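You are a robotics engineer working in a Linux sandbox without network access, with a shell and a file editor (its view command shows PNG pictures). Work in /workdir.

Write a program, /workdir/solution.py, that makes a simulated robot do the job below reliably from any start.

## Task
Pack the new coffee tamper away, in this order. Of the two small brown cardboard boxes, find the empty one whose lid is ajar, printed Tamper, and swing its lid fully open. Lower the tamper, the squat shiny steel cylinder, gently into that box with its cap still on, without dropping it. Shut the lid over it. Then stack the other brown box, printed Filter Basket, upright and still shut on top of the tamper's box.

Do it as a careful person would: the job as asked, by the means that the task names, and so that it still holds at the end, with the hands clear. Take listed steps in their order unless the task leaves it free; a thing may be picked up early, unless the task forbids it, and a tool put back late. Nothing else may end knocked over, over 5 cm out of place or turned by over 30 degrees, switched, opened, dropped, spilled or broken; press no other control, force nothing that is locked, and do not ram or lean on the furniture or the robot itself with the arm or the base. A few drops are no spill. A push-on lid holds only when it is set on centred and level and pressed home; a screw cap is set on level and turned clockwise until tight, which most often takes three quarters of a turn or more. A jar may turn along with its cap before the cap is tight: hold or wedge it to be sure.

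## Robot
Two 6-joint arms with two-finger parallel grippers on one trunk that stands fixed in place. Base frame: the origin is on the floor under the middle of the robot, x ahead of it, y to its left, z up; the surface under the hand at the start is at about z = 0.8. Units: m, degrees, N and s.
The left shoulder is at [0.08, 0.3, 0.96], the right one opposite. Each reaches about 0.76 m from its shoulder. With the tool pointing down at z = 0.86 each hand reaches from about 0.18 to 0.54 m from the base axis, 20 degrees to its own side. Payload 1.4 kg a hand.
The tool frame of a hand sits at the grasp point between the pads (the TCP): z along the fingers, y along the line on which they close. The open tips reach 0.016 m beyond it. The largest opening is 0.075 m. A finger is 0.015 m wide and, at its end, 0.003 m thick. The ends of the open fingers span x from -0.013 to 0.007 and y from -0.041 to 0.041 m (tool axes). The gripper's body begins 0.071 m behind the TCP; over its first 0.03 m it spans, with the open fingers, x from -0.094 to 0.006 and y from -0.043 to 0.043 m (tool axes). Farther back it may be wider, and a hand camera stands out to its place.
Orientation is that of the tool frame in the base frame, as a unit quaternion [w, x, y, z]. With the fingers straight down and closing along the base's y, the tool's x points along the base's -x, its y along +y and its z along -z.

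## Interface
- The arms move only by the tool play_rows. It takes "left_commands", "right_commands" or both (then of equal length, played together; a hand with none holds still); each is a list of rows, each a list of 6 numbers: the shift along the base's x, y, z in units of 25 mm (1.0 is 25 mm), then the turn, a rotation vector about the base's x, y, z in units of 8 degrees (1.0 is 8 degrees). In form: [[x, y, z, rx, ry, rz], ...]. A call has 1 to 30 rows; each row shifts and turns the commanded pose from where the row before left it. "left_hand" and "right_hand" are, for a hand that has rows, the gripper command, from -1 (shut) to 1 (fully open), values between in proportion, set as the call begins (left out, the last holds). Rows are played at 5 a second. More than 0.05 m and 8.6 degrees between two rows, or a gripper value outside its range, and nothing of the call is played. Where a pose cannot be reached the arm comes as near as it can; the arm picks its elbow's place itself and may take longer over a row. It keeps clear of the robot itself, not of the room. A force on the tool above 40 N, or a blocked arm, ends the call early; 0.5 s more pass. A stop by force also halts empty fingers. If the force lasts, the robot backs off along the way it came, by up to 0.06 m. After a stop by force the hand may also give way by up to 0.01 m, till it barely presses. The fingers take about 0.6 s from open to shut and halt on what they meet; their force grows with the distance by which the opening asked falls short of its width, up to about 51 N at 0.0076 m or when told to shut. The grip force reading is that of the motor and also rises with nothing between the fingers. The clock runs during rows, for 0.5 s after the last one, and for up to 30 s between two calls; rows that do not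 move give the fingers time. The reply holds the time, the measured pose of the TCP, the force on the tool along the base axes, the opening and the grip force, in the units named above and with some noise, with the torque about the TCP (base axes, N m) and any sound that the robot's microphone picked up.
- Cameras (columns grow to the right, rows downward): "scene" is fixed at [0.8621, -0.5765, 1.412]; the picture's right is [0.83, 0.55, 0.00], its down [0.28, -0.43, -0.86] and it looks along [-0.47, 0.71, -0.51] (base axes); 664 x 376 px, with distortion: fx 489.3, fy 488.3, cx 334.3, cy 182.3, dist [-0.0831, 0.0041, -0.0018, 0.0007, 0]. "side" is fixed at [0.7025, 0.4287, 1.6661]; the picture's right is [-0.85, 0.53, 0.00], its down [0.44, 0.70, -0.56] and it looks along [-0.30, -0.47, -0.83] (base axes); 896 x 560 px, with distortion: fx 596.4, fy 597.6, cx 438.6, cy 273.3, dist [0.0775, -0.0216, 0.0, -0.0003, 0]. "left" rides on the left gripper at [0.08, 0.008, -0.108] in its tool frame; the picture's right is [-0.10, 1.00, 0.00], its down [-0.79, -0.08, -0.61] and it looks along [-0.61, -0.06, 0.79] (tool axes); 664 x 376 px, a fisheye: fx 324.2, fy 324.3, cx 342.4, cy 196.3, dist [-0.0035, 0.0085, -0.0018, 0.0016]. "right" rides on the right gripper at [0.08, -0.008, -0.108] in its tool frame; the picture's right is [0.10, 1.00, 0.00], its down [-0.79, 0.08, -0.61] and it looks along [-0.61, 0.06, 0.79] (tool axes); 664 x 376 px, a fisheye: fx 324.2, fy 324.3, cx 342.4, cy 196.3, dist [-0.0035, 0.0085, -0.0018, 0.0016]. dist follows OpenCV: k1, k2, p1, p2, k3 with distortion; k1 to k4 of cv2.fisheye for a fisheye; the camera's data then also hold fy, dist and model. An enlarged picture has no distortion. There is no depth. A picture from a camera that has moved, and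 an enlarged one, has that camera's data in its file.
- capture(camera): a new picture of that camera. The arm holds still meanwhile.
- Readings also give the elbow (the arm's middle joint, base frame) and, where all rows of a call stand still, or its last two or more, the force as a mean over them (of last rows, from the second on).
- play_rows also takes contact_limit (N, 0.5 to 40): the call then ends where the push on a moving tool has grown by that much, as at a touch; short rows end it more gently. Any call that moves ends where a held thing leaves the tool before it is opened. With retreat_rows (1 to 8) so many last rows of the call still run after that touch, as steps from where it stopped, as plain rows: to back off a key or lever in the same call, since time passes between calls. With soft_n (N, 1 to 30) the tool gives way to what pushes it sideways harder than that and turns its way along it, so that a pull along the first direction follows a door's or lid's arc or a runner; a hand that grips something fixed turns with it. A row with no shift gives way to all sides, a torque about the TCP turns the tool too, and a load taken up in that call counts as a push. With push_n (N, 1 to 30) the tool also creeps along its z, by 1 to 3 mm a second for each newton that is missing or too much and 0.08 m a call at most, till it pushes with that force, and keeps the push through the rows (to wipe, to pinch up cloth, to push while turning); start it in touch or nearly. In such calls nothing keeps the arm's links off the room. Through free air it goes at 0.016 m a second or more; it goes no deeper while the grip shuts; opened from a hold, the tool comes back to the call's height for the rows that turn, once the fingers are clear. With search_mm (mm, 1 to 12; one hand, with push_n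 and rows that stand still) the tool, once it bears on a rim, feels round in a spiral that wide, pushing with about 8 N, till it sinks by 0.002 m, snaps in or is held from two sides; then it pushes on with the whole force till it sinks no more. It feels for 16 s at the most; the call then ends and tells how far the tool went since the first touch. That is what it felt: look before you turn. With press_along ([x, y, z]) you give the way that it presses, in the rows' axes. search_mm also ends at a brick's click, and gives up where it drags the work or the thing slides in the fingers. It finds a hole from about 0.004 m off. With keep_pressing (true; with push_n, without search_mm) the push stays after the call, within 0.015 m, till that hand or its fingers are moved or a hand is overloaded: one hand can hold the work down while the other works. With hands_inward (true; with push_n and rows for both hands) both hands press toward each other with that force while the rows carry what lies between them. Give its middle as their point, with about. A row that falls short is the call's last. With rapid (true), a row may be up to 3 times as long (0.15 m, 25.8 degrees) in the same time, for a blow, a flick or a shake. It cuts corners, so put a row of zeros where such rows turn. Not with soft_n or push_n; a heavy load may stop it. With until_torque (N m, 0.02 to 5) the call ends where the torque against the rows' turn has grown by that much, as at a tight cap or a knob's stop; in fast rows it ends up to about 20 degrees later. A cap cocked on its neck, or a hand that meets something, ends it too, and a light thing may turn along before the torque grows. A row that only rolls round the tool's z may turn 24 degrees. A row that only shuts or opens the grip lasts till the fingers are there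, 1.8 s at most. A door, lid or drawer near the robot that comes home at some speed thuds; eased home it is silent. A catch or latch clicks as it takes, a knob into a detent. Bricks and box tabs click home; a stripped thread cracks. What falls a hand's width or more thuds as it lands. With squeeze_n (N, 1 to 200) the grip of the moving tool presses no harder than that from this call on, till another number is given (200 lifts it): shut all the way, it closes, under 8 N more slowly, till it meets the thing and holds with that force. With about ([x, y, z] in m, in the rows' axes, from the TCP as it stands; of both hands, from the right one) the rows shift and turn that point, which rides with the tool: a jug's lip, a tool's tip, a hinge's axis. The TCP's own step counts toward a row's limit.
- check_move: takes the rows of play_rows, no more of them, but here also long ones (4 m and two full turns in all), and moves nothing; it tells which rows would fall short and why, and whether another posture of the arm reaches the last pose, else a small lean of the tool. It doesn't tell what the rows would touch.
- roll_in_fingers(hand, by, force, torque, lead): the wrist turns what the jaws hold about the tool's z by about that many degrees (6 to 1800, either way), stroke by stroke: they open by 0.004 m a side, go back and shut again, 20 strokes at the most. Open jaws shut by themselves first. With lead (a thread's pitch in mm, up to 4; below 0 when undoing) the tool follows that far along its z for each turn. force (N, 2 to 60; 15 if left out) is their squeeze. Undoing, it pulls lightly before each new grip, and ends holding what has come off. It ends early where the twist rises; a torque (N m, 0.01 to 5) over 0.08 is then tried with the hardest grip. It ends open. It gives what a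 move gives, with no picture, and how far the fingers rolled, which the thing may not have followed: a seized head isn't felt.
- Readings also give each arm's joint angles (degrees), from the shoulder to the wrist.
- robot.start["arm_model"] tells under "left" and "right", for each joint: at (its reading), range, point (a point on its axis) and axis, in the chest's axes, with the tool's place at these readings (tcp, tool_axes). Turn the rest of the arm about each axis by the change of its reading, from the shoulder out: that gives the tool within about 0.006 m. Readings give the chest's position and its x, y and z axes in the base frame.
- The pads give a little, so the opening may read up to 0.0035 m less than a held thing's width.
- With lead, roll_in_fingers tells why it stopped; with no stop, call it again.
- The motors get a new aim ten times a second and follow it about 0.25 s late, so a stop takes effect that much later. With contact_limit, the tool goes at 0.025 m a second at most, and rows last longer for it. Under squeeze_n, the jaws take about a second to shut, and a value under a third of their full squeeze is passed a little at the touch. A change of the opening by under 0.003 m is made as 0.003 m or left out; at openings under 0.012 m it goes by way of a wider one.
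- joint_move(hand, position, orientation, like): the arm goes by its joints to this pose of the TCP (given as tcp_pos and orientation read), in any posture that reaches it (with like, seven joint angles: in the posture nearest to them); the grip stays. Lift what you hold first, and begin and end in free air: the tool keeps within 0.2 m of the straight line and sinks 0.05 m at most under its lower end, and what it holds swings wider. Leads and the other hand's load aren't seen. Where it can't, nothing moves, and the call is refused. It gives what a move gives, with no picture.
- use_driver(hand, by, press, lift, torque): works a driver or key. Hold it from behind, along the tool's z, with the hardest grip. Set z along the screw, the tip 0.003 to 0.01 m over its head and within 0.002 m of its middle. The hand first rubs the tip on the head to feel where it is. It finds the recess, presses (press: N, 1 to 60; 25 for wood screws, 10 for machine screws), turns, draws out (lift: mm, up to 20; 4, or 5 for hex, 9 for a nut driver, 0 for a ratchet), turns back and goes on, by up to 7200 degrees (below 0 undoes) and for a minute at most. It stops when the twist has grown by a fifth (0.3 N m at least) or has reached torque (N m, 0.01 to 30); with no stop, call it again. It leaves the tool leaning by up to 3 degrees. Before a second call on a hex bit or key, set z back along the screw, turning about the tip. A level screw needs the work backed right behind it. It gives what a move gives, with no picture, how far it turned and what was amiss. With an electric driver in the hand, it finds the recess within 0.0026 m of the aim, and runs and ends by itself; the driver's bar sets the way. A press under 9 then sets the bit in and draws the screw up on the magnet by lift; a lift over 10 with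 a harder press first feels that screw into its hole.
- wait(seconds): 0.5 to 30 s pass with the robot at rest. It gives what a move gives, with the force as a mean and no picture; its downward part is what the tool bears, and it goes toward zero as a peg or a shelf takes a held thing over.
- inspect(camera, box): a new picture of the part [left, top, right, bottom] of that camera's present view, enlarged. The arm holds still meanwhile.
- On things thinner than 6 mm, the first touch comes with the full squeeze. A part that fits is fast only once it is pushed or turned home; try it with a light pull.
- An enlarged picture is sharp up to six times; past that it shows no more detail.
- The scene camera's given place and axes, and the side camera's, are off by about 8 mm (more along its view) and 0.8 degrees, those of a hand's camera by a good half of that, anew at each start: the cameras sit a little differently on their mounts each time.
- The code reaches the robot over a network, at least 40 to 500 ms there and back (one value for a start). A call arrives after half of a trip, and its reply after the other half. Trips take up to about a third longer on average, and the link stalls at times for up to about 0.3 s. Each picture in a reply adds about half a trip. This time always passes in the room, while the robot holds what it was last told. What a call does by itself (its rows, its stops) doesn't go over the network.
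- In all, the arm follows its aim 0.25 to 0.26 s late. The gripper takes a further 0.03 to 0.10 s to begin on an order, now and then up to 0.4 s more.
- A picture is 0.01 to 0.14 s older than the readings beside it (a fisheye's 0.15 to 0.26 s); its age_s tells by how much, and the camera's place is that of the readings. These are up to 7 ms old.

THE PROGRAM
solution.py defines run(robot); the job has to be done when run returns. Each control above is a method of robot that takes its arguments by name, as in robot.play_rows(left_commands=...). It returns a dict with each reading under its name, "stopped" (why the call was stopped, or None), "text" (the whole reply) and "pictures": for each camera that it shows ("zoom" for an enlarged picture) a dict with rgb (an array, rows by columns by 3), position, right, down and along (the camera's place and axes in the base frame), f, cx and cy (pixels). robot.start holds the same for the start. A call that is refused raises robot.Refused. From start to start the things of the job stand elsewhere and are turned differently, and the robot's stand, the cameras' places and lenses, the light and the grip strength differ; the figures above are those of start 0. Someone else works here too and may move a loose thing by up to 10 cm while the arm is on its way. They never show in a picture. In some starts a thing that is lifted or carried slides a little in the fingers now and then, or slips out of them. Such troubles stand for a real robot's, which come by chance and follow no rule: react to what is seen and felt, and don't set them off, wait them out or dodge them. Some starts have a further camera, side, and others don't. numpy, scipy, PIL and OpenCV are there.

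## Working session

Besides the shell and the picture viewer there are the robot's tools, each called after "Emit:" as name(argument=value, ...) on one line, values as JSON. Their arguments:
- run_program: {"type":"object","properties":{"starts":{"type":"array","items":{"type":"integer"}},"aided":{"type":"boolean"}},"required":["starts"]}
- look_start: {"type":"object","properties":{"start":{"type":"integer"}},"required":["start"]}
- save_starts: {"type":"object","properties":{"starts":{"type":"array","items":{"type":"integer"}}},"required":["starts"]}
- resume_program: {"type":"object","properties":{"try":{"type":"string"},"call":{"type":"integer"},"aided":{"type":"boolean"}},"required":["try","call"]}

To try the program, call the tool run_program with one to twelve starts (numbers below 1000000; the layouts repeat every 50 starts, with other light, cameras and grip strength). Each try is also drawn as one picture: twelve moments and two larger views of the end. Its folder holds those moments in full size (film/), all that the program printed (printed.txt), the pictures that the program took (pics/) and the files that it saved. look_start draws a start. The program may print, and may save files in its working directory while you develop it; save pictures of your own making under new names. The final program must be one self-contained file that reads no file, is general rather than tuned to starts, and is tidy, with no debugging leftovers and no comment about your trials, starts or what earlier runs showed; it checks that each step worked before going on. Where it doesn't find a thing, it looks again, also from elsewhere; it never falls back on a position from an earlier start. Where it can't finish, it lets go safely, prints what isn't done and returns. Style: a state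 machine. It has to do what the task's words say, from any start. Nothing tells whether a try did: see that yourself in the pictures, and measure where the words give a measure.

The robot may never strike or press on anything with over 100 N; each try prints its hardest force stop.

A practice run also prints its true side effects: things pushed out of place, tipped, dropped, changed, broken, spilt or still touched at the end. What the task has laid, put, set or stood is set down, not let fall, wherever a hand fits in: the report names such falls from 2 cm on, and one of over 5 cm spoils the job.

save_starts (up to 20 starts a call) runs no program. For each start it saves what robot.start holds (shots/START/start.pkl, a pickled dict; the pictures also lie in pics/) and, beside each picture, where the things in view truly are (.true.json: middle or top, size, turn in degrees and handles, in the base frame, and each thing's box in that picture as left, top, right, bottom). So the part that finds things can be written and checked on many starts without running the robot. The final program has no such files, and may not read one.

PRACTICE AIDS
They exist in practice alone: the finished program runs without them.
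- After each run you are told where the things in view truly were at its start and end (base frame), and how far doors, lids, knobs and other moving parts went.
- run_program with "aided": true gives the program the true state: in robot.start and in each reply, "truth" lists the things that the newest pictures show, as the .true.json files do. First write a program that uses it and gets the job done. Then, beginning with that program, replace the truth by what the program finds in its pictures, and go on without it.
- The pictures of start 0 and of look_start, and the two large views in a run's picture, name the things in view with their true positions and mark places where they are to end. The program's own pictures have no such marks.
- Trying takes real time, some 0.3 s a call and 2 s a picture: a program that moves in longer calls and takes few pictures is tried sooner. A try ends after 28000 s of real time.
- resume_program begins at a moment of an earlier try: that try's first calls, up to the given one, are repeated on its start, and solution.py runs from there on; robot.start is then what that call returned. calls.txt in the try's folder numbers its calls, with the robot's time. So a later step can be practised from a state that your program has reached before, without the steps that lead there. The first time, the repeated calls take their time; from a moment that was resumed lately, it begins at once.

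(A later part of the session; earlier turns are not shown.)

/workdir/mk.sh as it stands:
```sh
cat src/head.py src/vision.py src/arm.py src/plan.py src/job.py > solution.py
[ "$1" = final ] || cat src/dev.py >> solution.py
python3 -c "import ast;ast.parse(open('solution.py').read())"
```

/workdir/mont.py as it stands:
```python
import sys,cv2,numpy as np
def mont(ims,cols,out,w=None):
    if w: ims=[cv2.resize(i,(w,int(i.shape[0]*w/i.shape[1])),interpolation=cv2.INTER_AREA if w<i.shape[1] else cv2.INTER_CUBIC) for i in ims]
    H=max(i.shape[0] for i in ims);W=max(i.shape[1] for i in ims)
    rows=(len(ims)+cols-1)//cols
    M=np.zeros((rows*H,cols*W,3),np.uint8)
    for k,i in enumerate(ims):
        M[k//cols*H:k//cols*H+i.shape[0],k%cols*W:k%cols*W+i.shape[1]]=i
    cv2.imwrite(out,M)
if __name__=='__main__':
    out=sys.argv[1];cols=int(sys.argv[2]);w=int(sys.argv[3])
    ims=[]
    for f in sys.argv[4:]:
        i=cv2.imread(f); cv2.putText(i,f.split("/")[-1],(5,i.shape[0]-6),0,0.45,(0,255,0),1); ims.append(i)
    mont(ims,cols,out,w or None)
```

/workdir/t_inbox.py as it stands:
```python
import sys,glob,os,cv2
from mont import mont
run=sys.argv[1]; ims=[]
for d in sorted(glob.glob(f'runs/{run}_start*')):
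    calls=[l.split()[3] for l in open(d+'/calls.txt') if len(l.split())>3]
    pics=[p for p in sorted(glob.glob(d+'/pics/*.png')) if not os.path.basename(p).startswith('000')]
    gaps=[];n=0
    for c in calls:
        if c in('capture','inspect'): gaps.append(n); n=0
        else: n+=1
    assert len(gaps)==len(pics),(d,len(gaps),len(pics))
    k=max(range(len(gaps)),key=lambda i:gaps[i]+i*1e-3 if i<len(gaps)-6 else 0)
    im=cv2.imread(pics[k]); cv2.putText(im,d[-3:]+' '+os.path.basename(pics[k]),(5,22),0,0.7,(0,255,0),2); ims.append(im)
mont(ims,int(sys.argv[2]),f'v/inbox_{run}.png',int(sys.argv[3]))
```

Emit:
run_program(starts=[716,721,717,730,733,718,744,701,749,711], aided=false)

```text
start 716: the program ran to its end; ended at 332 s after 191 calls; force stops 0; side effects: none; picture: runs/045_start716/film.png
truly, at the start (base frame, m): tamper box lid middle [0.572, -0.117, 0.894], turned to 44.3 degrees (shut 0.0, open 150.0); coffee tamper middle [0.701, 0.008, 0.845], turned -70.0 degrees; tamper box middle [0.575, -0.112, 0.834], turned -33.0 degrees; basket box middle [0.729, 0.19, 0.832], turned -151.0 degrees; tamping mat middle [0.61, -0.38, 0.803], turned -86.0 degrees; espresso cup middle [0.575, 0.46, 0.828], turned 180.0 degrees; espresso cup middle [0.59, 0.55, 0.828], turned 110.0 degrees; milk pitcher middle [0.701, 0.435, 0.847], turned 60.0 degrees; basket box lid middle [0.731, 0.186, 0.864], turned to -0.0 degrees (shut 0.0, open 150.0); kitchen scale middle [0.63, -0.61, 0.809], turned -90.0 degrees; kitchen scale tare button middle [0.544, -0.665, 0.819], slid to -0.0 (shut 0.0, open 0.002); bubble wrap middle [0.694, 0.031, 0.803], its own corners [[0.645, 0.128, 0.809], [0.647, -0.067, 0.809], [0.753, -0.07, 0.803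], [0.745, 0.129, 0.803]], 100% lying open; teaspoon middle [0.765, -0.41, 0.807], turned -10.0 degrees; tamper cap middle [0.701, 0.008, 0.818], turned -70.0 degrees; sugar bowl middle [0.79, -0.495, 0.82], turned -90.0 degrees
truly, at the end (base frame, m): tamper box lid middle [0.578, -0.109, 0.868], turned to -0.0 degrees (shut 0.0, open 150.0); tamper box middle [0.576, -0.112, 0.834], turned -34.0 degrees; basket box middle [0.575, -0.109, 0.901], turned 144.0 degrees; espresso cup middle [0.575, 0.46, 0.828], turned 180.0 degrees; espresso cup middle [0.59, 0.55, 0.828], turned 110.0 degrees; tamping mat middle [0.61, -0.38, 0.803], turned -86.0 degrees; kitchen scale tare button middle [0.544, -0.665, 0.819], slid to -0.0 (shut 0.0, open 0.002)
truly, parts that move: tamper box lid turns from 0 (shut) to 150 (open) degrees: 44.3 at the start, -0 to 150 on the way, -0 at the end; basket box lid turns from 0 (shut) to 150 (open) degrees: -0 at the start, -0 to 0.1 on the way, 0.1 at the end; kitchen scale tare button slides from 0 (shut) to 2 (open) mm: -0 at the start, -0 to -0 on the way, -0 at the end; steam wand turns from 0 (shut) to 55 (open) degrees: -0 at the start, -0 to -0 on the way, -0 at the end
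The tamper is packed, its box is shut, and the basket box stands on it.

start 721: the program ran to its end; ended at 481 s after 258 calls; force stops 0; side effects: none; picture: runs/045_start721/film.png
truly, at the start (base frame, m): tamper box lid middle [0.592, -0.213, 0.894], turned to 44.3 degrees (shut 0.0, open 150.0); coffee tamper middle [0.701, 0.008, 0.845], turned -70.0 degrees; tamper box middle [0.587, -0.212, 0.834], turned 78.0 degrees; basket box middle [0.521, 0.272, 0.832], turned 156.0 degrees; basket box lid middle [0.519, 0.268, 0.864], turned to -0.0 degrees (shut 0.0, open 150.0); tamping mat middle [0.61, -0.38, 0.803], turned -86.0 degrees; espresso cup middle [0.575, 0.46, 0.828], turned 180.0 degrees; espresso cup middle [0.59, 0.55, 0.828], turned 110.0 degrees; milk pitcher middle [0.701, 0.435, 0.847], turned 60.0 degrees; kitchen scale middle [0.63, -0.61, 0.809], turned -90.0 degrees; kitchen scale tare button middle [0.544, -0.665, 0.819], slid to -0.0 (shut 0.0, open 0.002); bubble wrap middle [0.694, 0.031, 0.803], its own corners [[0.645, 0.128, 0.809], [0.647, -0.067, 0.809], [0.753, -0.07, 0.803], [0.745, 0.129, 0.803]], 100% lying open; teaspoon middle [0.765, -0.41, 0.807], turned -10.0 degrees; tamper cap middle [0.701, 0.008, 0.818], turned -70.0 degrees; sugar bowl middle [0.79, -0.495, 0.82], turned -90.0 degrees
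truly, at the end (base frame, m): tamper box lid middle [0.578, -0.212, 0.868], turned to -0.0 degrees (shut 0.0, open 150.0); tamper box middle [0.582, -0.213, 0.834], turned 79.0 degrees; basket box middle [0.577, -0.216, 0.901], turned 79.0 degrees; espresso cup middle [0.575, 0.46, 0.828], turned 180.0 degrees; basket box lid middle [0.573, -0.215, 0.934], turned to -0.0 degrees (shut 0.0, open 150.0); espresso cup middle [0.59, 0.55, 0.828], turned 110.0 degrees; tamping mat middle [0.61, -0.38, 0.803], turned -86.0 degrees; kitchen scale tare button middle [0.544, -0.665, 0.819], slid to -0.0 (shut 0.0, open 0.002)
truly, parts that move: tamper box lid turns from 0 (shut) to 150 (open) degrees: 44.3 at the start, -0 to 150 on the way, -0 at the end; basket box lid turns from 0 (shut) to 150 (open) degrees: -0 at the start, -0 to 0.1 on the way, -0 at the end; kitchen scale tare button slides from 0 (shut) to 2 (open) mm: -0 at the start, -0 to -0 on the way, -0 at the end; brew lever turns from 0 (shut) to 62 (open) degrees: -0 at the start, -0 to -0 on the way, -0 at the end
The tamper is packed, its box is shut, and the basket box stands on it.

start 717: the program ran to its end; ended at 324 s after 186 calls; force stops 0; side effects: none; picture: runs/045_start717/film.png
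truly, at the start (base frame, m): tamper box lid middle [0.447, -0.219, 0.894], turned to 44.3 degrees (shut 0.0, open 150.0); coffee tamper middle [0.701, 0.008, 0.845], turned -70.0 degrees; tamper box middle [0.45, -0.215, 0.834], turned -37.0 degrees; basket box middle [0.758, 0.267, 0.832], turned 96.0 degrees; tamping mat middle [0.61, -0.38, 0.803], turned -86.0 degrees; espresso cup middle [0.575, 0.46, 0.828], turned 180.0 degrees; espresso cup middle [0.59, 0.55, 0.828], turned 110.0 degrees; milk pitcher middle [0.701, 0.435, 0.847], turned 60.0 degrees; basket box lid middle [0.754, 0.267, 0.864], turned to -0.0 degrees (shut 0.0, open 150.0); kitchen scale middle [0.63, -0.61, 0.809], turned -90.0 degrees; kitchen scale tare button middle [0.544, -0.665, 0.819], slid to -0.0 (shut 0.0, open 0.002); bubble wrap middle [0.694, 0.031, 0.803], its own corners [[0.645, 0.128, 0.809], [0.647, -0.067, 0.809], [0.753, -0.07, 0.803], [0.745, 0.129, 0.803]], 100% lying open; teaspoon middle [0.765, -0.41, 0.807], turned -10.0 degrees; tamper cap middle [0.701, 0.008, 0.818], turned -70.0 degrees; sugar bowl middle [0.79, -0.495, 0.82], turned -90.0 degrees
truly, at the end (base frame, m): tamper box lid middle [0.45, -0.215, 0.868], turned to -0.0 degrees (shut 0.0, open 150.0); tamper box middle [0.448, -0.218, 0.834], turned -38.0 degrees; basket box middle [0.439, -0.214, 0.901], turned 48.0 degrees; basket box lid middle [0.436, -0.211, 0.934], turned to -0.0 degrees (shut 0.0, open 150.0); espresso cup middle [0.575, 0.46, 0.828], turned 180.0 degrees; espresso cup middle [0.59, 0.55, 0.828], turned 110.0 degrees; tamping mat middle [0.61, -0.38, 0.803], turned -86.0 degrees; kitchen scale tare button middle [0.544, -0.665, 0.819], slid to -0.0 (shut 0.0, open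 0.002)
truly, parts that move: tamper box lid turns from 0 (shut) to 150 (open) degrees: 44.3 at the start, -0 to 150 on the way, -0 at the end; basket box lid turns from 0 (shut) to 150 (open) degrees: -0 at the start, -0 to -0 on the way, -0 at the end; kitchen scale tare button slides from 0 (shut) to 2 (open) mm: -0 at the start, -0 to -0 on the way, -0 at the end; steam wand turns from 0 (shut) to 55 (open) degrees: -0 at the start, -0 to -0 on the way, -0 at the end; steam knob turns from 0 (shut) to 120 (open) degrees: 0 at the start, 0 to 0 on the way, 0 at the end; brew lever turns from 0 (shut) to 62 (open) degrees: -0 at the start, -0 to -0 on the way, -0 at the end
The tamper is packed, its box is shut, and the basket box stands on it.

start 730: the program ran to its end; ended at 288 s after 163 calls; force stops 0; side effects: none; picture: runs/045_start730/film.png
truly, at the start (base frame, m): tamper box lid middle [0.435, 0.006, 0.894], turned to 44.3 degrees (shut 0.0, open 150.0); coffee tamper middle [0.701, 0.058, 0.845], turned -70.0 degrees; tamper box middle [0.44, 0.003, 0.834], turned -120.0 degrees; basket box middle [0.666, 0.346, 0.832], turned 63.0 degrees; tamping mat middle [0.61, -0.33, 0.803], turned -86.0 degrees; basket box lid middle [0.662, 0.348, 0.864], turned to -0.0 degrees (shut 0.0, open 150.0); espresso cup middle [0.575, 0.51, 0.828], turned 180.0 degrees; kitchen scale tare button middle [0.544, -0.615, 0.819], slid to -0.0 (shut 0.0, open 0.002); kitchen scale middle [0.63, -0.56, 0.809], turned -90.0 degrees; espresso cup middle [0.59, 0.6, 0.828], turned 110.0 degrees; milk pitcher middle [0.701, 0.485, 0.847], turned 60.0 degrees; bubble wrap middle [0.694, 0.081, 0.803], its own corners [[0.645, 0.178, 0.809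], [0.647, -0.017, 0.809], [0.753, -0.02, 0.803], [0.745, 0.179, 0.803]], 100% lying open; tamper cap middle [0.701, 0.058, 0.818], turned -70.0 degrees; teaspoon middle [0.765, -0.36, 0.807], turned -10.0 degrees; sugar bowl middle [0.79, -0.445, 0.82], turned -90.0 degrees
truly, at the end (base frame, m): tamper box lid middle [0.443, 0.003, 0.868], turned to -0.0 degrees (shut 0.0, open 150.0); tamper box middle [0.439, 0.005, 0.834], turned -119.0 degrees; basket box middle [0.44, -0.008, 0.901], turned 55.0 degrees; espresso cup middle [0.575, 0.51, 0.828], turned 180.0 degrees; tamping mat middle [0.61, -0.33, 0.803], turned -86.0 degrees; espresso cup middle [0.59, 0.6, 0.828], turned 110.0 degrees
truly, parts that move: tamper box lid turns from 0 (shut) to 150 (open) degrees: 44.3 at the start, -0 to 150 on the way, -0 at the end; basket box lid turns from 0 (shut) to 150 (open) degrees: -0 at the start, -0 to 0.1 on the way, -0 at the end; kitchen scale tare button slides from 0 (shut) to 2 (open) mm: -0 at the start, -0 to -0 on the way, -0 at the end; steam wand turns from 0 (shut) to 55 (open) degrees: -0 at the start, -0 to -0 on the way, -0 at the end; brew lever turns from 0 (shut) to 62 (open) degrees: -0 at the start, -0 to -0 on the way, -0 at the end; steam knob turns from 0 (shut) to 120 (open) degrees: 0 at the start, 0 to 0 on the way, 0 at the end
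The tamper is packed, its box is shut, and the basket box stands on it.

start 733: the program ran to its end; ended at 363 s after 190 calls; force stops 0; side effects: none; picture: runs/045_start733/film.png
truly, at the start (base frame, m): tamper box lid middle [0.479, -0.041, 0.894], turned to 44.3 degrees (shut 0.0, open 150.0); coffee tamper middle [0.701, 0.008, 0.845], turned -70.0 degrees; tamper box middle [0.484, -0.042, 0.834], turned -104.0 degrees; basket box middle [0.577, 0.195, 0.832], turned -84.0 degrees; basket box lid middle [0.581, 0.195, 0.864], turned to -0.0 degrees (shut 0.0, open 150.0); tamping mat middle [0.61, -0.38, 0.803], turned -86.0 degrees; espresso cup middle [0.575, 0.46, 0.828], turned 180.0 degrees; espresso cup middle [0.59, 0.55, 0.828], turned 110.0 degrees; milk pitcher middle [0.701, 0.435, 0.847], turned 60.0 degrees; kitchen scale middle [0.63, -0.61, 0.809], turned -90.0 degrees; kitchen scale tare button middle [0.544, -0.665, 0.819], slid to -0.0 (shut 0.0, open 0.002); bubble wrap middle [0.694, 0.031, 0.803], its own corners [[0.645, 0.128, 0.809], [0.647, -0.067, 0.809], [0.753, -0.07, 0.803], [0.745, 0.129, 0.803]], 100% lying open; teaspoon middle [0.765, -0.41, 0.807], turned -10.0 degrees; tamper cap middle [0.701, 0.008, 0.818], turned -70.0 degrees; sugar bowl middle [0.79, -0.495, 0.82], turned -90.0 degrees
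truly, at the end (base frame, m): tamper box lid middle [0.48, 0.043, 0.868], turned to -0.0 degrees (shut 0.0, open 150.0); tamper box middle [0.476, 0.044, 0.834], turned -102.0 degrees; basket box middle [0.492, 0.039, 0.901], turned -106.0 degrees; espresso cup middle [0.575, 0.46, 0.828], turned 180.0 degrees; espresso cup middle [0.59, 0.55, 0.828], turned 110.0 degrees; tamping mat middle [0.61, -0.38, 0.803], turned -86.0 degrees
truly, parts that move: tamper box lid turns from 0 (shut) to 150 (open) degrees: 44.3 at the start, -0 to 150 on the way, -0 at the end; basket box lid turns from 0 (shut) to 150 (open) degrees: -0 at the start, -0 to 0.1 on the way, -0 at the end; kitchen scale tare button slides from 0 (shut) to 2 (open) mm: -0 at the start, -0 to -0 on the way, -0 at the end
OPEN_LID: the tamper box isn't where it was last seen
The tamper is packed, its box is shut, and the basket box stands on it.

start 718: the program ran to its end; ended at 386 s after 188 calls; force stops 0; side effects: none; picture: runs/045_start718/film.png
truly, at the start (base frame, m): tamper box lid middle [0.506, -0.195, 0.894], turned to 44.3 degrees (shut 0.0, open 150.0); coffee tamper middle [0.701, 0.008, 0.845], turned -70.0 degrees; tamper box middle [0.509, -0.191, 0.834], turned -35.0 degrees; basket box middle [0.717, 0.189, 0.832], turned -91.0 degrees; tamping mat middle [0.61, -0.38, 0.803], turned -86.0 degrees; espresso cup middle [0.575, 0.46, 0.828], turned 180.0 degrees; espresso cup middle [0.59, 0.55, 0.828], turned 110.0 degrees; basket box lid middle [0.721, 0.189, 0.864], turned to -0.0 degrees (shut 0.0, open 150.0); milk pitcher middle [0.701, 0.435, 0.847], turned 60.0 degrees; kitchen scale middle [0.63, -0.61, 0.809], turned -90.0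 degrees; kitchen scale tare button middle [0.544, -0.665, 0.819], slid to -0.0 (shut 0.0, open 0.002); bubble wrap middle [0.694, 0.031, 0.803], its own corners [[0.645, 0.128, 0.809], [0.647, -0.067, 0.809], [0.753, -0.07, 0.803], [0.745, 0.129, 0.803]], 100% lying open; teaspoon middle [0.765, -0.41, 0.807], turned -10.0 degrees; tamper cap middle [0.701, 0.008, 0.818], turned -70.0 degrees; sugar bowl middle [0.79, -0.495, 0.82], turned -90.0 degrees
truly, at the end (base frame, m): tamper box lid middle [0.453, -0.188, 0.868], turned to -0.0 degrees (shut 0.0, open 150.0); tamper box middle [0.451, -0.191, 0.834], turned -31.0 degrees; basket box middle [0.451, -0.192, 0.901], turned -124.0 degrees; basket box lid middle [0.454, -0.194, 0.934], turned to -0.0 degrees (shut 0.0, open 150.0); espresso cup middle [0.575, 0.46, 0.828], turned 180.0 degrees; tamping mat middle [0.61, -0.38, 0.803], turned -86.0 degrees; kitchen scale tare button middle [0.544, -0.665, 0.819], slid to -0.0 (shut 0.0, open 0.002)
truly, parts that move: tamper box lid turns from 0 (shut) to 150 (open) degrees: 44.3 at the start, -0 to 150 on the way, -0 at the end; basket box lid turns from 0 (shut) to 150 (open) degrees: -0 at the start, -0 to -0 on the way, -0 at the end; kitchen scale tare button slides from 0 (shut) to 2 (open) mm: -0 at the start, -0 to -0 on the way, -0 at the end; steam wand turns from 0 (shut) to 55 (open) degrees: -0 at the start, -0 to -0 on the way, -0 at the end
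OPEN_LID: the tamper box isn't where it was last seen
The tamper is packed, its box is shut, and the basket box stands on it.

start 744: the program ran to its end; ended at 321 s after 187 calls; force stops 0; side effects: none; picture: runs/045_start744/film.png
truly, at the start (base frame, m): tamper box lid middle [0.363, -0.154, 0.894], turned to 44.3 degrees (shut 0.0, open 150.0); coffee tamper middle [0.701, 0.008, 0.845], turned -70.0 degrees; tamper box middle [0.368, -0.151, 0.834], turned -61.0 degrees; basket box middle [0.719, 0.213, 0.832], turned 138.0 degrees; tamping mat middle [0.61, -0.38, 0.803], turned -86.0 degrees; espresso cup middle [0.575, 0.46, 0.828], turned 180.0 degrees; espresso cup middle [0.59, 0.55, 0.828], turned 110.0 degrees; basket box lid middle [0.716, 0.21, 0.864], turned to -0.0 degrees (shut 0.0, open 150.0); milk pitcher middle [0.701, 0.435, 0.847], turned 60.0 degrees; kitchen scale middle [0.63, -0.61, 0.809], turned -90.0 degrees; kitchen scale tare button middle [0.544, -0.665, 0.819], slid to -0.0 (shut 0.0, open 0.002); bubble wrap middle [0.694, 0.031, 0.803], its own corners [[0.645, 0.128, 0.809], [0.647, -0.067, 0.809], [0.753, -0.07, 0.803], [0.745, 0.129, 0.803]], 100% lying open; teaspoon middle [0.765, -0.41, 0.807], turned -10.0 degrees; tamper cap middle [0.701, 0.008, 0.818], turned -70.0 degrees; sugar bowl middle [0.79, -0.495, 0.82], turned -90.0 degrees
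truly, at the end (base frame, m): tamper box lid middle [0.32, -0.128, 0.868], turned to -0.0 degrees (shut 0.0, open 150.0); tamper box middle [0.316, -0.13, 0.834], turned -59.0 degrees; basket box middle [0.316, -0.131, 0.901], turned 117.0 degrees; basket box lid middle [0.312, -0.133, 0.934], turned to -0.0 degrees (shut 0.0, open 150.0); espresso cup middle [0.575, 0.46, 0.828], turned 180.0 degrees; espresso cup middle [0.59, 0.55, 0.828], turned 110.0 degrees; tamping mat middle [0.61, -0.38, 0.803], turned -86.0 degrees; kitchen scale tare button middle [0.544, -0.665, 0.819], slid to -0.0 (shut 0.0, open 0.002)
truly, parts that move: tamper box lid turns from 0 (shut) to 150 (open) degrees: 44.3 at the start, -0 to 150 on the way, -0 at the end; basket box lid turns from 0 (shut) to 150 (open) degrees: -0 at the start, -0 to -0 on the way, -0 at the end; kitchen scale tare button slides from 0 (shut) to 2 (open) mm: -0 at the start, -0 to -0 on the way, -0 at the end; steam wand turns from 0 (shut) to 55 (open) degrees: -0 at the start, -0 to -0 on the way, -0 at the end; brew lever turns from 0 (shut) to 62 (open) degrees: -0 at the start, -0 to -0 on the way, -0 at the end
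OPEN_LID: the tamper box isn't where it was last seen
The tamper is packed, its box is shut, and the basket box stands on it.

start 701: the program ran to its end; ended at 355 s after 205 calls; force stops 0; side effects: none; picture: runs/045_start701/film.png
truly, at the start (base frame, m): tamper box lid middle [0.613, -0.25, 0.894], turned to 44.3 degrees (shut 0.0, open 150.0); coffee tamper middle [0.701, -0.042, 0.845], turned -70.0 degrees; tamper box middle [0.609, -0.247, 0.834], turned 52.0 degrees; basket box middle [0.758, 0.247, 0.832], turned -28.0 degrees; espresso cup middle [0.575, 0.41, 0.828], turned 180.0 degrees; tamping mat middle [0.61, -0.43, 0.803], turned -86.0 degrees; espresso cup middle [0.59, 0.5, 0.828], turned 110.0 degrees; milk pitcher middle [0.701, 0.385, 0.847], turned 60.0 degrees; basket box lid middle [0.76, 0.251, 0.864], turned to -0.0 degrees (shut 0.0, open 150.0); tamper cap middle [0.701, -0.042, 0.818], turned -70.0 degrees; bubble wrap middle [0.694, -0.019, 0.803], its own corners [[0.645, 0.078, 0.809], [0.647, -0.117, 0.809], [0.753, -0.12, 0.803], [0.745, 0.079, 0.803]], 100% lying open; teaspoon middle [0.765, -0.46, 0.807], turned -10.0 degrees; kitchen scale middle [0.63, -0.66, 0.809], turned -90.0 degrees; brew lever middle [0.647, 0.62, 1.048], turned to -0.0 degrees (shut 0.0, open 62.0); kitchen scale tare button middle [0.544, -0.715, 0.819], slid to -0.0 (shut 0.0, open 0.002)
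truly, at the end (base frame, m): tamper box lid middle [0.606, -0.248, 0.868], turned to -0.0 degrees (shut 0.0, open 150.0); tamper box middle [0.61, -0.251, 0.834], turned 51.0 degrees; basket box middle [0.611, -0.25, 0.901], turned -127.0 degrees; espresso cup middle [0.575, 0.41, 0.828], turned 180.0 degrees; espresso cup middle [0.59, 0.5, 0.828], turned 110.0 degrees; basket box lid middle [0.615, -0.252, 0.934], turned to -0.0 degrees (shut 0.0, open 150.0); tamping mat middle [0.61, -0.43, 0.803], turned -86.0 degrees
truly, parts that move: tamper box lid turns from 0 (shut) to 150 (open) degrees: 44.3 at the start, -0 to 150 on the way, -0 at the end; basket box lid turns from 0 (shut) to 150 (open) degrees: -0 at the start, -0 to -0 on the way, -0 at the end; brew lever turns from 0 (shut) to 62 (open) degrees: -0 at the start, -0 to -0 on the way, -0 at the end; kitchen scale tare button slides from 0 (shut) to 2 (open) mm: -0 at the start, -0 to -0 on the way, -0 at the end; steam wand turns from 0 (shut) to 55 (open) degrees: -0 at the start, -0 to -0 on the way, -0 at the end; steam knob turns from 0 (shut) to 120 (open) degrees: 0 at the start, 0 to 0 on the way, 0 at the end
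The tamper is packed, its box is shut, and the basket box stands on it.

start 749: the program ran to its end; ended at 348 s after 178 calls; force stops 0; side effects: none; picture: runs/045_start749/film.png
truly, at the start (base frame, m): tamper box lid middle [0.535, -0.003, 0.894], turned to 44.3 degrees (shut 0.0, open 150.0); coffee tamper middle [0.701, 0.058, 0.845], turned -70.0 degrees; tamper box middle [0.538, -0.007, 0.834], turned -142.0 degrees; basket box middle [0.575, 0.194, 0.832], turned 80.0 degrees; basket box lid middle [0.571, 0.195, 0.864], turned to -0.0 degrees (shut 0.0, open 150.0); tamping mat middle [0.61, -0.33, 0.803], turned -86.0 degrees; espresso cup middle [0.575, 0.51, 0.828], turned 180.0 degrees; kitchen scale tare button middle [0.544, -0.615, 0.819], slid to -0.0 (shut 0.0, open 0.002); kitchen scale middle [0.63, -0.56, 0.809], turned -90.0 degrees; espresso cup middle [0.59, 0.6, 0.828], turned 110.0 degrees; milk pitcher middle [0.701, 0.485, 0.847], turned 60.0 degrees; bubble wrap middle [0.694, 0.081, 0.803], its own corners [[0.645, 0.178, 0.809], [0.647, -0.017, 0.809], [0.753, -0.02, 0.803], [0.745, 0.179, 0.803]], 100% lying open; tamper cap middle [0.701, 0.058, 0.818], turned -70.0 degrees; teaspoon middle [0.765, -0.36, 0.807], turned -10.0 degrees; sugar bowl middle [0.79, -0.445, 0.82], turned -90.0 degrees
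truly, at the end (base frame, m): tamper box lid middle [0.539, -0.011, 0.868], turned to -0.0 degrees (shut 0.0, open 150.0); tamper box middle [0.536, -0.007, 0.834], turned -141.0 degrees; basket box middle [0.535, -0.009, 0.901], turned 38.0 degrees; espresso cup middle [0.575, 0.51, 0.828], turned 180.0 degrees; kitchen scale tare button middle [0.544, -0.615, 0.819], slid to -0.0 (shut 0.0, open 0.002); espresso cup middle [0.59, 0.6, 0.828], turned 110.0 degrees; tamping mat middle [0.61, -0.33, 0.803], turned -86.0 degrees
truly, parts that move: tamper box lid turns from 0 (shut) to 150 (open) degrees: 44.3 at the start, 0 to 150 on the way, -0 at the end; basket box lid turns from 0 (shut) to 150 (open) degrees: -0 at the start, -0 to -0 on the way, -0 at the end; kitchen scale tare button slides from 0 (shut) to 2 (open) mm: -0 at the start, -0 to -0 on the way, -0 at the end
OPEN_LID: the tamper box isn't where it was last seen
The tamper is packed, its box is shut, and the basket box stands on it.

start 711: the program ran to its end; ended at 352 s after 199 calls; force stops 0; side effects: none; picture: runs/045_start711/film.png
truly, at the start (base frame, m): tamper box lid middle [0.55, -0.154, 0.894], turned to 44.3 degrees (shut 0.0, open 150.0); coffee tamper middle [0.701, -0.042, 0.845], turned -70.0 degrees; tamper box middle [0.555, -0.153, 0.834], turned -79.0 degrees; basket box middle [0.764, 0.246, 0.832], turned -47.0 degrees; espresso cup middle [0.575, 0.41, 0.828], turned 180.0 degrees; tamping mat middle [0.61, -0.43, 0.803], turned -86.0 degrees; espresso cup middle [0.59, 0.5, 0.828], turned 110.0 degrees; milk pitcher middle [0.701, 0.385, 0.847], turned 60.0 degrees; basket box lid middle [0.767, 0.249, 0.864], turned to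 -0.0 degrees (shut 0.0, open 150.0); tamper cap middle [0.701, -0.042, 0.818], turned -70.0 degrees; bubble wrap middle [0.694, -0.019, 0.803], its own corners [[0.645, 0.078, 0.809], [0.647, -0.117, 0.809], [0.753, -0.12, 0.803], [0.745, 0.079, 0.803]], 100% lying open; teaspoon middle [0.765, -0.46, 0.807], turned -10.0 degrees; kitchen scale middle [0.63, -0.66, 0.809], turned -90.0 degrees; brew lever middle [0.647, 0.62, 1.048], turned to -0.0 degrees (shut 0.0, open 62.0); kitchen scale tare button middle [0.544, -0.715, 0.819], slid to -0.0 (shut 0.0, open 0.002)
truly, at the end (base frame, m): tamper box lid middle [0.559, -0.154, 0.868], turned to -0.0 degrees (shut 0.0, open 150.0); tamper box middle [0.555, -0.155, 0.834], turned -79.0 degrees; basket box middle [0.556, -0.156, 0.901], turned -80.0 degrees; espresso cup middle [0.575, 0.41, 0.828], turned 180.0 degrees; espresso cup middle [0.59, 0.5, 0.828], turned 110.0 degrees; tamping mat middle [0.61, -0.43, 0.803], turned -86.0 degrees; basket box lid middle [0.561, -0.155, 0.934], turned to -0.0 degrees (shut 0.0, open 150.0)
truly, parts that move: tamper box lid turns from 0 (shut) to 150 (open) degrees: 44.3 at the start, -0 to 150 on the way, -0 at the end; basket box lid turns from 0 (shut) to 150 (open) degrees: -0 at the start, -0 to -0 on the way, -0 at the end; brew lever turns from 0 (shut) to 62 (open) degrees: -0 at the start, -0 to -0 on the way, -0 at the end; kitchen scale tare button slides from 0 (shut) to 2 (open) mm: -0 at the start, -0 to -0 on the way, -0 at the end; steam wand turns from 0 (shut) to 55 (open) degrees: -0 at the start, -0 to -0 on the way, -0 at the end; steam knob turns from 0 (shut) to 120 (open) degrees: 0 at the start, 0 to 0 on the way, 0 at the end
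The tamper is packed, its box is shut, and the basket box stands on it.
```

```bash
cd /workdir; python t_inbox.py 045 4 390; P=runs/045_start749/pics; ls $P/*.png | head -30| xargs -n1 basename | tr '\n' ' '; echo; ls runs/045_start733/pics/*.png | tail -9| xargs -n1 basename | tr '\n' ' '; sh mk.sh
```

```text
000_left.png 000_right.png 000_scene.png 000_side.png 002_left.png 006_right.png 009_side.png 010_zoom.png 011_zoom.png 012_zoom.png 013_zoom.png 015_zoom.png 016_zoom.png 017_zoom.png 018_scene.png 021_right.png 023_right.png 027_right.png 029_right.png 032_right.png 035_right.png 037_right.png 040_right.png 045_right.png 052_side.png 053_zoom.png 054_zoom.png 055_zoom.png 056_scene.png 059_left.png 
202_left.png 204_left.png 207_left.png 209_left.png 211_left.png 213_left.png 223_left.png 225_side.png 226_zoom.png 
```

View /workdir/v/inbox_045.png

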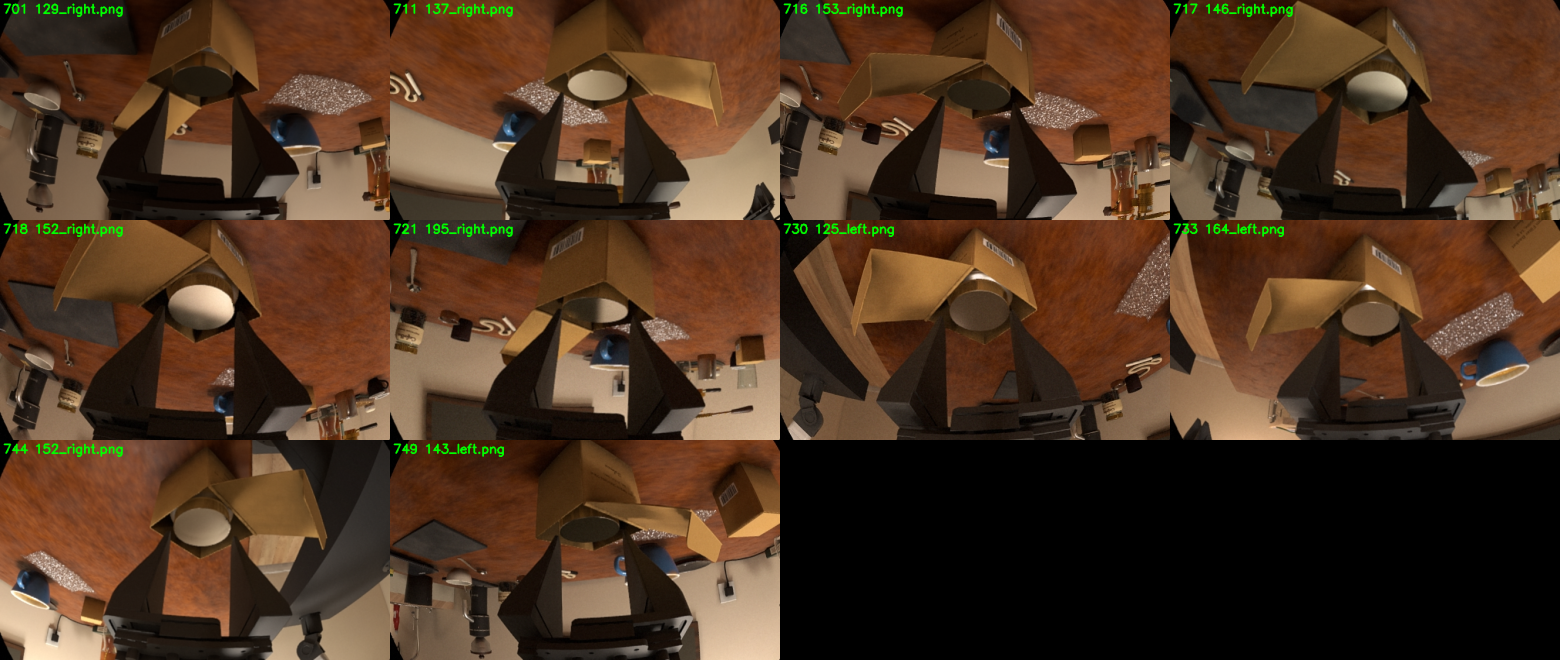

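Emit:
run_program(starts=[749,733,730], aided=true)

```text
start 749: the program ran to its end; ended at 344 s after 170 calls; force stops 0; side effects: none; picture: runs/046_start749/film.png
truly, at the start (base frame, m): tamper box lid middle [0.535, -0.003, 0.894], turned to 44.3 degrees (shut 0.0, open 150.0); coffee tamper middle [0.701, 0.058, 0.845], turned -70.0 degrees; tamper box middle [0.538, -0.007, 0.834], turned -142.0 degrees; basket box middle [0.575, 0.194, 0.832], turned 80.0 degrees; basket box lid middle [0.571, 0.195, 0.864], turned to -0.0 degrees (shut 0.0, open 150.0); tamping mat middle [0.61, -0.33, 0.803], turned -86.0 degrees; espresso cup middle [0.575, 0.51, 0.828], turned 180.0 degrees; kitchen scale tare button middle [0.544, -0.615, 0.819], slid to -0.0 (shut 0.0, open 0.002); kitchen scale middle [0.63, -0.56, 0.809], turned -90.0 degrees; espresso cup middle [0.59, 0.6, 0.828], turned 110.0 degrees; milk pitcher middle [0.701, 0.485, 0.847], turned 60.0 degrees; bubble wrap middle [0.694, 0.081, 0.803], its own corners [[0.645, 0.178, 0.809], [0.647, -0.017, 0.809], [0.753, -0.02, 0.803], [0.745, 0.179, 0.803]], 100% lying open; tamper cap middle [0.701, 0.058, 0.818], turned -70.0 degrees; teaspoon middle [0.765, -0.36, 0.807], turned -10.0 degrees; sugar bowl middle [0.79, -0.445, 0.82], turned -90.0 degrees
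truly, at the end (base frame, m): tamper box lid middle [0.539, -0.01, 0.868], turned to -0.0 degrees (shut 0.0, open 150.0); tamper box middle [0.537, -0.007, 0.834], turned -139.0 degrees; basket box middle [0.533, -0.007, 0.901], turned 40.0 degrees; espresso cup middle [0.575, 0.51, 0.828], turned 180.0 degrees; kitchen scale tare button middle [0.544, -0.615, 0.819], slid to -0.0 (shut 0.0, open 0.002); espresso cup middle [0.59, 0.6, 0.828], turned 110.0 degrees; tamping mat middle [0.61, -0.33, 0.803], turned -86.0 degrees
truly, parts that move: tamper box lid turns from 0 (shut) to 150 (open) degrees: 44.3 at the start, -0 to 150 on the way, -0 at the end; basket box lid turns from 0 (shut) to 150 (open) degrees: -0 at the start, -0 to -0 on the way, -0 at the end; kitchen scale tare button slides from 0 (shut) to 2 (open) mm: -0 at the start, -0 to -0 on the way, -0 at the end

start 733: the program ran to its end; ended at 335 s after 167 calls; force stops 0; side effects: none; picture: runs/046_start733/film.png
truly, at the start (base frame, m): tamper box lid middle [0.479, -0.041, 0.894], turned to 44.3 degrees (shut 0.0, open 150.0); coffee tamper middle [0.701, 0.008, 0.845], turned -70.0 degrees; tamper box middle [0.484, -0.042, 0.834], turned -104.0 degrees; basket box middle [0.577, 0.195, 0.832], turned -84.0 degrees; basket box lid middle [0.581, 0.195, 0.864], turned to -0.0 degrees (shut 0.0, open 150.0); tamping mat middle [0.61, -0.38, 0.803], turned -86.0 degrees; espresso cup middle [0.575, 0.46, 0.828], turned 180.0 degrees; espresso cup middle [0.59, 0.55, 0.828], turned 110.0 degrees; milk pitcher middle [0.701, 0.435, 0.847], turned 60.0 degrees; kitchen scale middle [0.63, -0.61, 0.809], turned -90.0 degrees; kitchen scale tare button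 middle [0.544, -0.665, 0.819], slid to -0.0 (shut 0.0, open 0.002); bubble wrap middle [0.694, 0.031, 0.803], its own corners [[0.645, 0.128, 0.809], [0.647, -0.067, 0.809], [0.753, -0.07, 0.803], [0.745, 0.129, 0.803]], 100% lying open; teaspoon middle [0.765, -0.41, 0.807], turned -10.0 degrees; tamper cap middle [0.701, 0.008, 0.818], turned -70.0 degrees; sugar bowl middle [0.79, -0.495, 0.82], turned -90.0 degrees
truly, at the end (base frame, m): tamper box lid middle [0.486, -0.041, 0.868], turned to -0.0 degrees (shut 0.0, open 150.0); tamper box middle [0.482, -0.041, 0.834], turned -102.0 degrees; basket box middle [0.49, -0.043, 0.901], turned -102.0 degrees; espresso cup middle [0.575, 0.46, 0.828], turned 180.0 degrees; espresso cup middle [0.59, 0.55, 0.828], turned 110.0 degrees; tamping mat middle [0.61, -0.38, 0.803], turned -86.0 degrees; kitchen scale tare button middle [0.544, -0.665, 0.819], slid to -0.0 (shut 0.0, open 0.002)
truly, parts that move: tamper box lid turns from 0 (shut) to 150 (open) degrees: 44.3 at the start, -0 to 150 on the way, -0 at the end; basket box lid turns from 0 (shut) to 150 (open) degrees: -0 at the start, -0 to -0 on the way, -0 at the end; kitchen scale tare button slides from 0 (shut) to 2 (open) mm: -0 at the start, -0 to -0 on the way, -0 at the end

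start 730: the program ran to its end; ended at 295 s after 163 calls; force stops 0; side effects: none; picture: runs/046_start730/film.png
truly, at the start (base frame, m): tamper box lid middle [0.435, 0.006, 0.894], turned to 44.3 degrees (shut 0.0, open 150.0); coffee tamper middle [0.701, 0.058, 0.845], turned -70.0 degrees; tamper box middle [0.44, 0.003, 0.834], turned -120.0 degrees; basket box middle [0.666, 0.346, 0.832], turned 63.0 degrees; tamping mat middle [0.61, -0.33, 0.803], turned -86.0 degrees; basket box lid middle [0.662, 0.348, 0.864], turned to -0.0 degrees (shut 0.0, open 150.0); espresso cup middle [0.575, 0.51, 0.828], turned 180.0 degrees; kitchen scale tare button middle [0.544, -0.615, 0.819], slid to -0.0 (shut 0.0, open 0.002); kitchen scale middle [0.63, -0.56, 0.809], turned -90.0 degrees; espresso cup middle [0.59, 0.6, 0.828], turned 110.0 degrees; milk pitcher middle [0.701, 0.485, 0.847], turned 60.0 degrees; bubble wrap middle [0.694, 0.081, 0.803], its own corners [[0.645, 0.178, 0.809], [0.647, -0.017, 0.809], [0.753, -0.02, 0.803], [0.745, 0.179, 0.803]], 100% lying open; tamper cap middle [0.701, 0.058, 0.818], turned -70.0 degrees; teaspoon middle [0.765, -0.36, 0.807], turned -10.0 degrees; sugar bowl middle [0.79, -0.445, 0.82], turned -90.0 degrees
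truly, at the end (base frame, m): tamper box lid middle [0.444, 0.002, 0.868], turned to -0.0 degrees (shut 0.0, open 150.0); tamper box middle [0.44, 0.004, 0.834], turned -119.0 degrees; basket box middle [0.438, -0.005, 0.901], turned 53.0 degrees; espresso cup middle [0.575, 0.51, 0.828], turned 180.0 degrees; tamping mat middle [0.61, -0.33, 0.803], turned -86.0 degrees; espresso cup middle [0.59, 0.6, 0.828], turned 110.0 degrees
truly, parts that move: tamper box lid turns from 0 (shut) to 150 (open) degrees: 44.3 at the start, -0 to 150 on the way, -0 at the end; basket box lid turns from 0 (shut) to 150 (open) degrees: -0 at the start, -0 to 0.1 on the way, -0 at the end; kitchen scale tare button slides from 0 (shut) to 2 (open) mm: -0 at the start, -0 to -0 on the way, -0 at the end; brew lever turns from 0 (shut) to 62 (open) degrees: -0 at the start, -0 to -0 on the way, -0 at the end; steam wand turns from 0 (shut) to 55 (open) degrees: -0 at the start, -0 to -0 on the way, -0 at the end; steam knob turns from 0 (shut) to 120 (open) degrees: 0 at the start, 0 to 0 on the way, 0 at the end
```

```bash
cd /workdir; ls runs | tail -8; wc -l src/*.py; ls v | head -50
```

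```text
045_start721
045_start730
045_start733
045_start744
045_start749
046_start730
046_start733
046_start749
   360 src/arm.py
   101 src/dev.py
    54 src/head.py
   656 src/job.py
   417 src/plan.py
   553 src/vision.py
  2141 total
a.png
a.txt
b.png
b.txt
brush.txt
con.pkl
final_a.py
final_b.py
final_c.py
final_d.py
first.pkl
hard.pkl
hinge.pkl
inbox2.png
inbox_040.png
inbox_041.png
inbox_045.png
m.png
o1.txt
o2.txt
oth.pkl
p1.txt
p2.txt
piv.pkl
plan_after.txt
plan_before.txt
plan_c.txt
plan_new.txt
rand.txt
rel.pkl
rel4.pkl
src_c
vision_old.py
w1.txt
w2.txt
```

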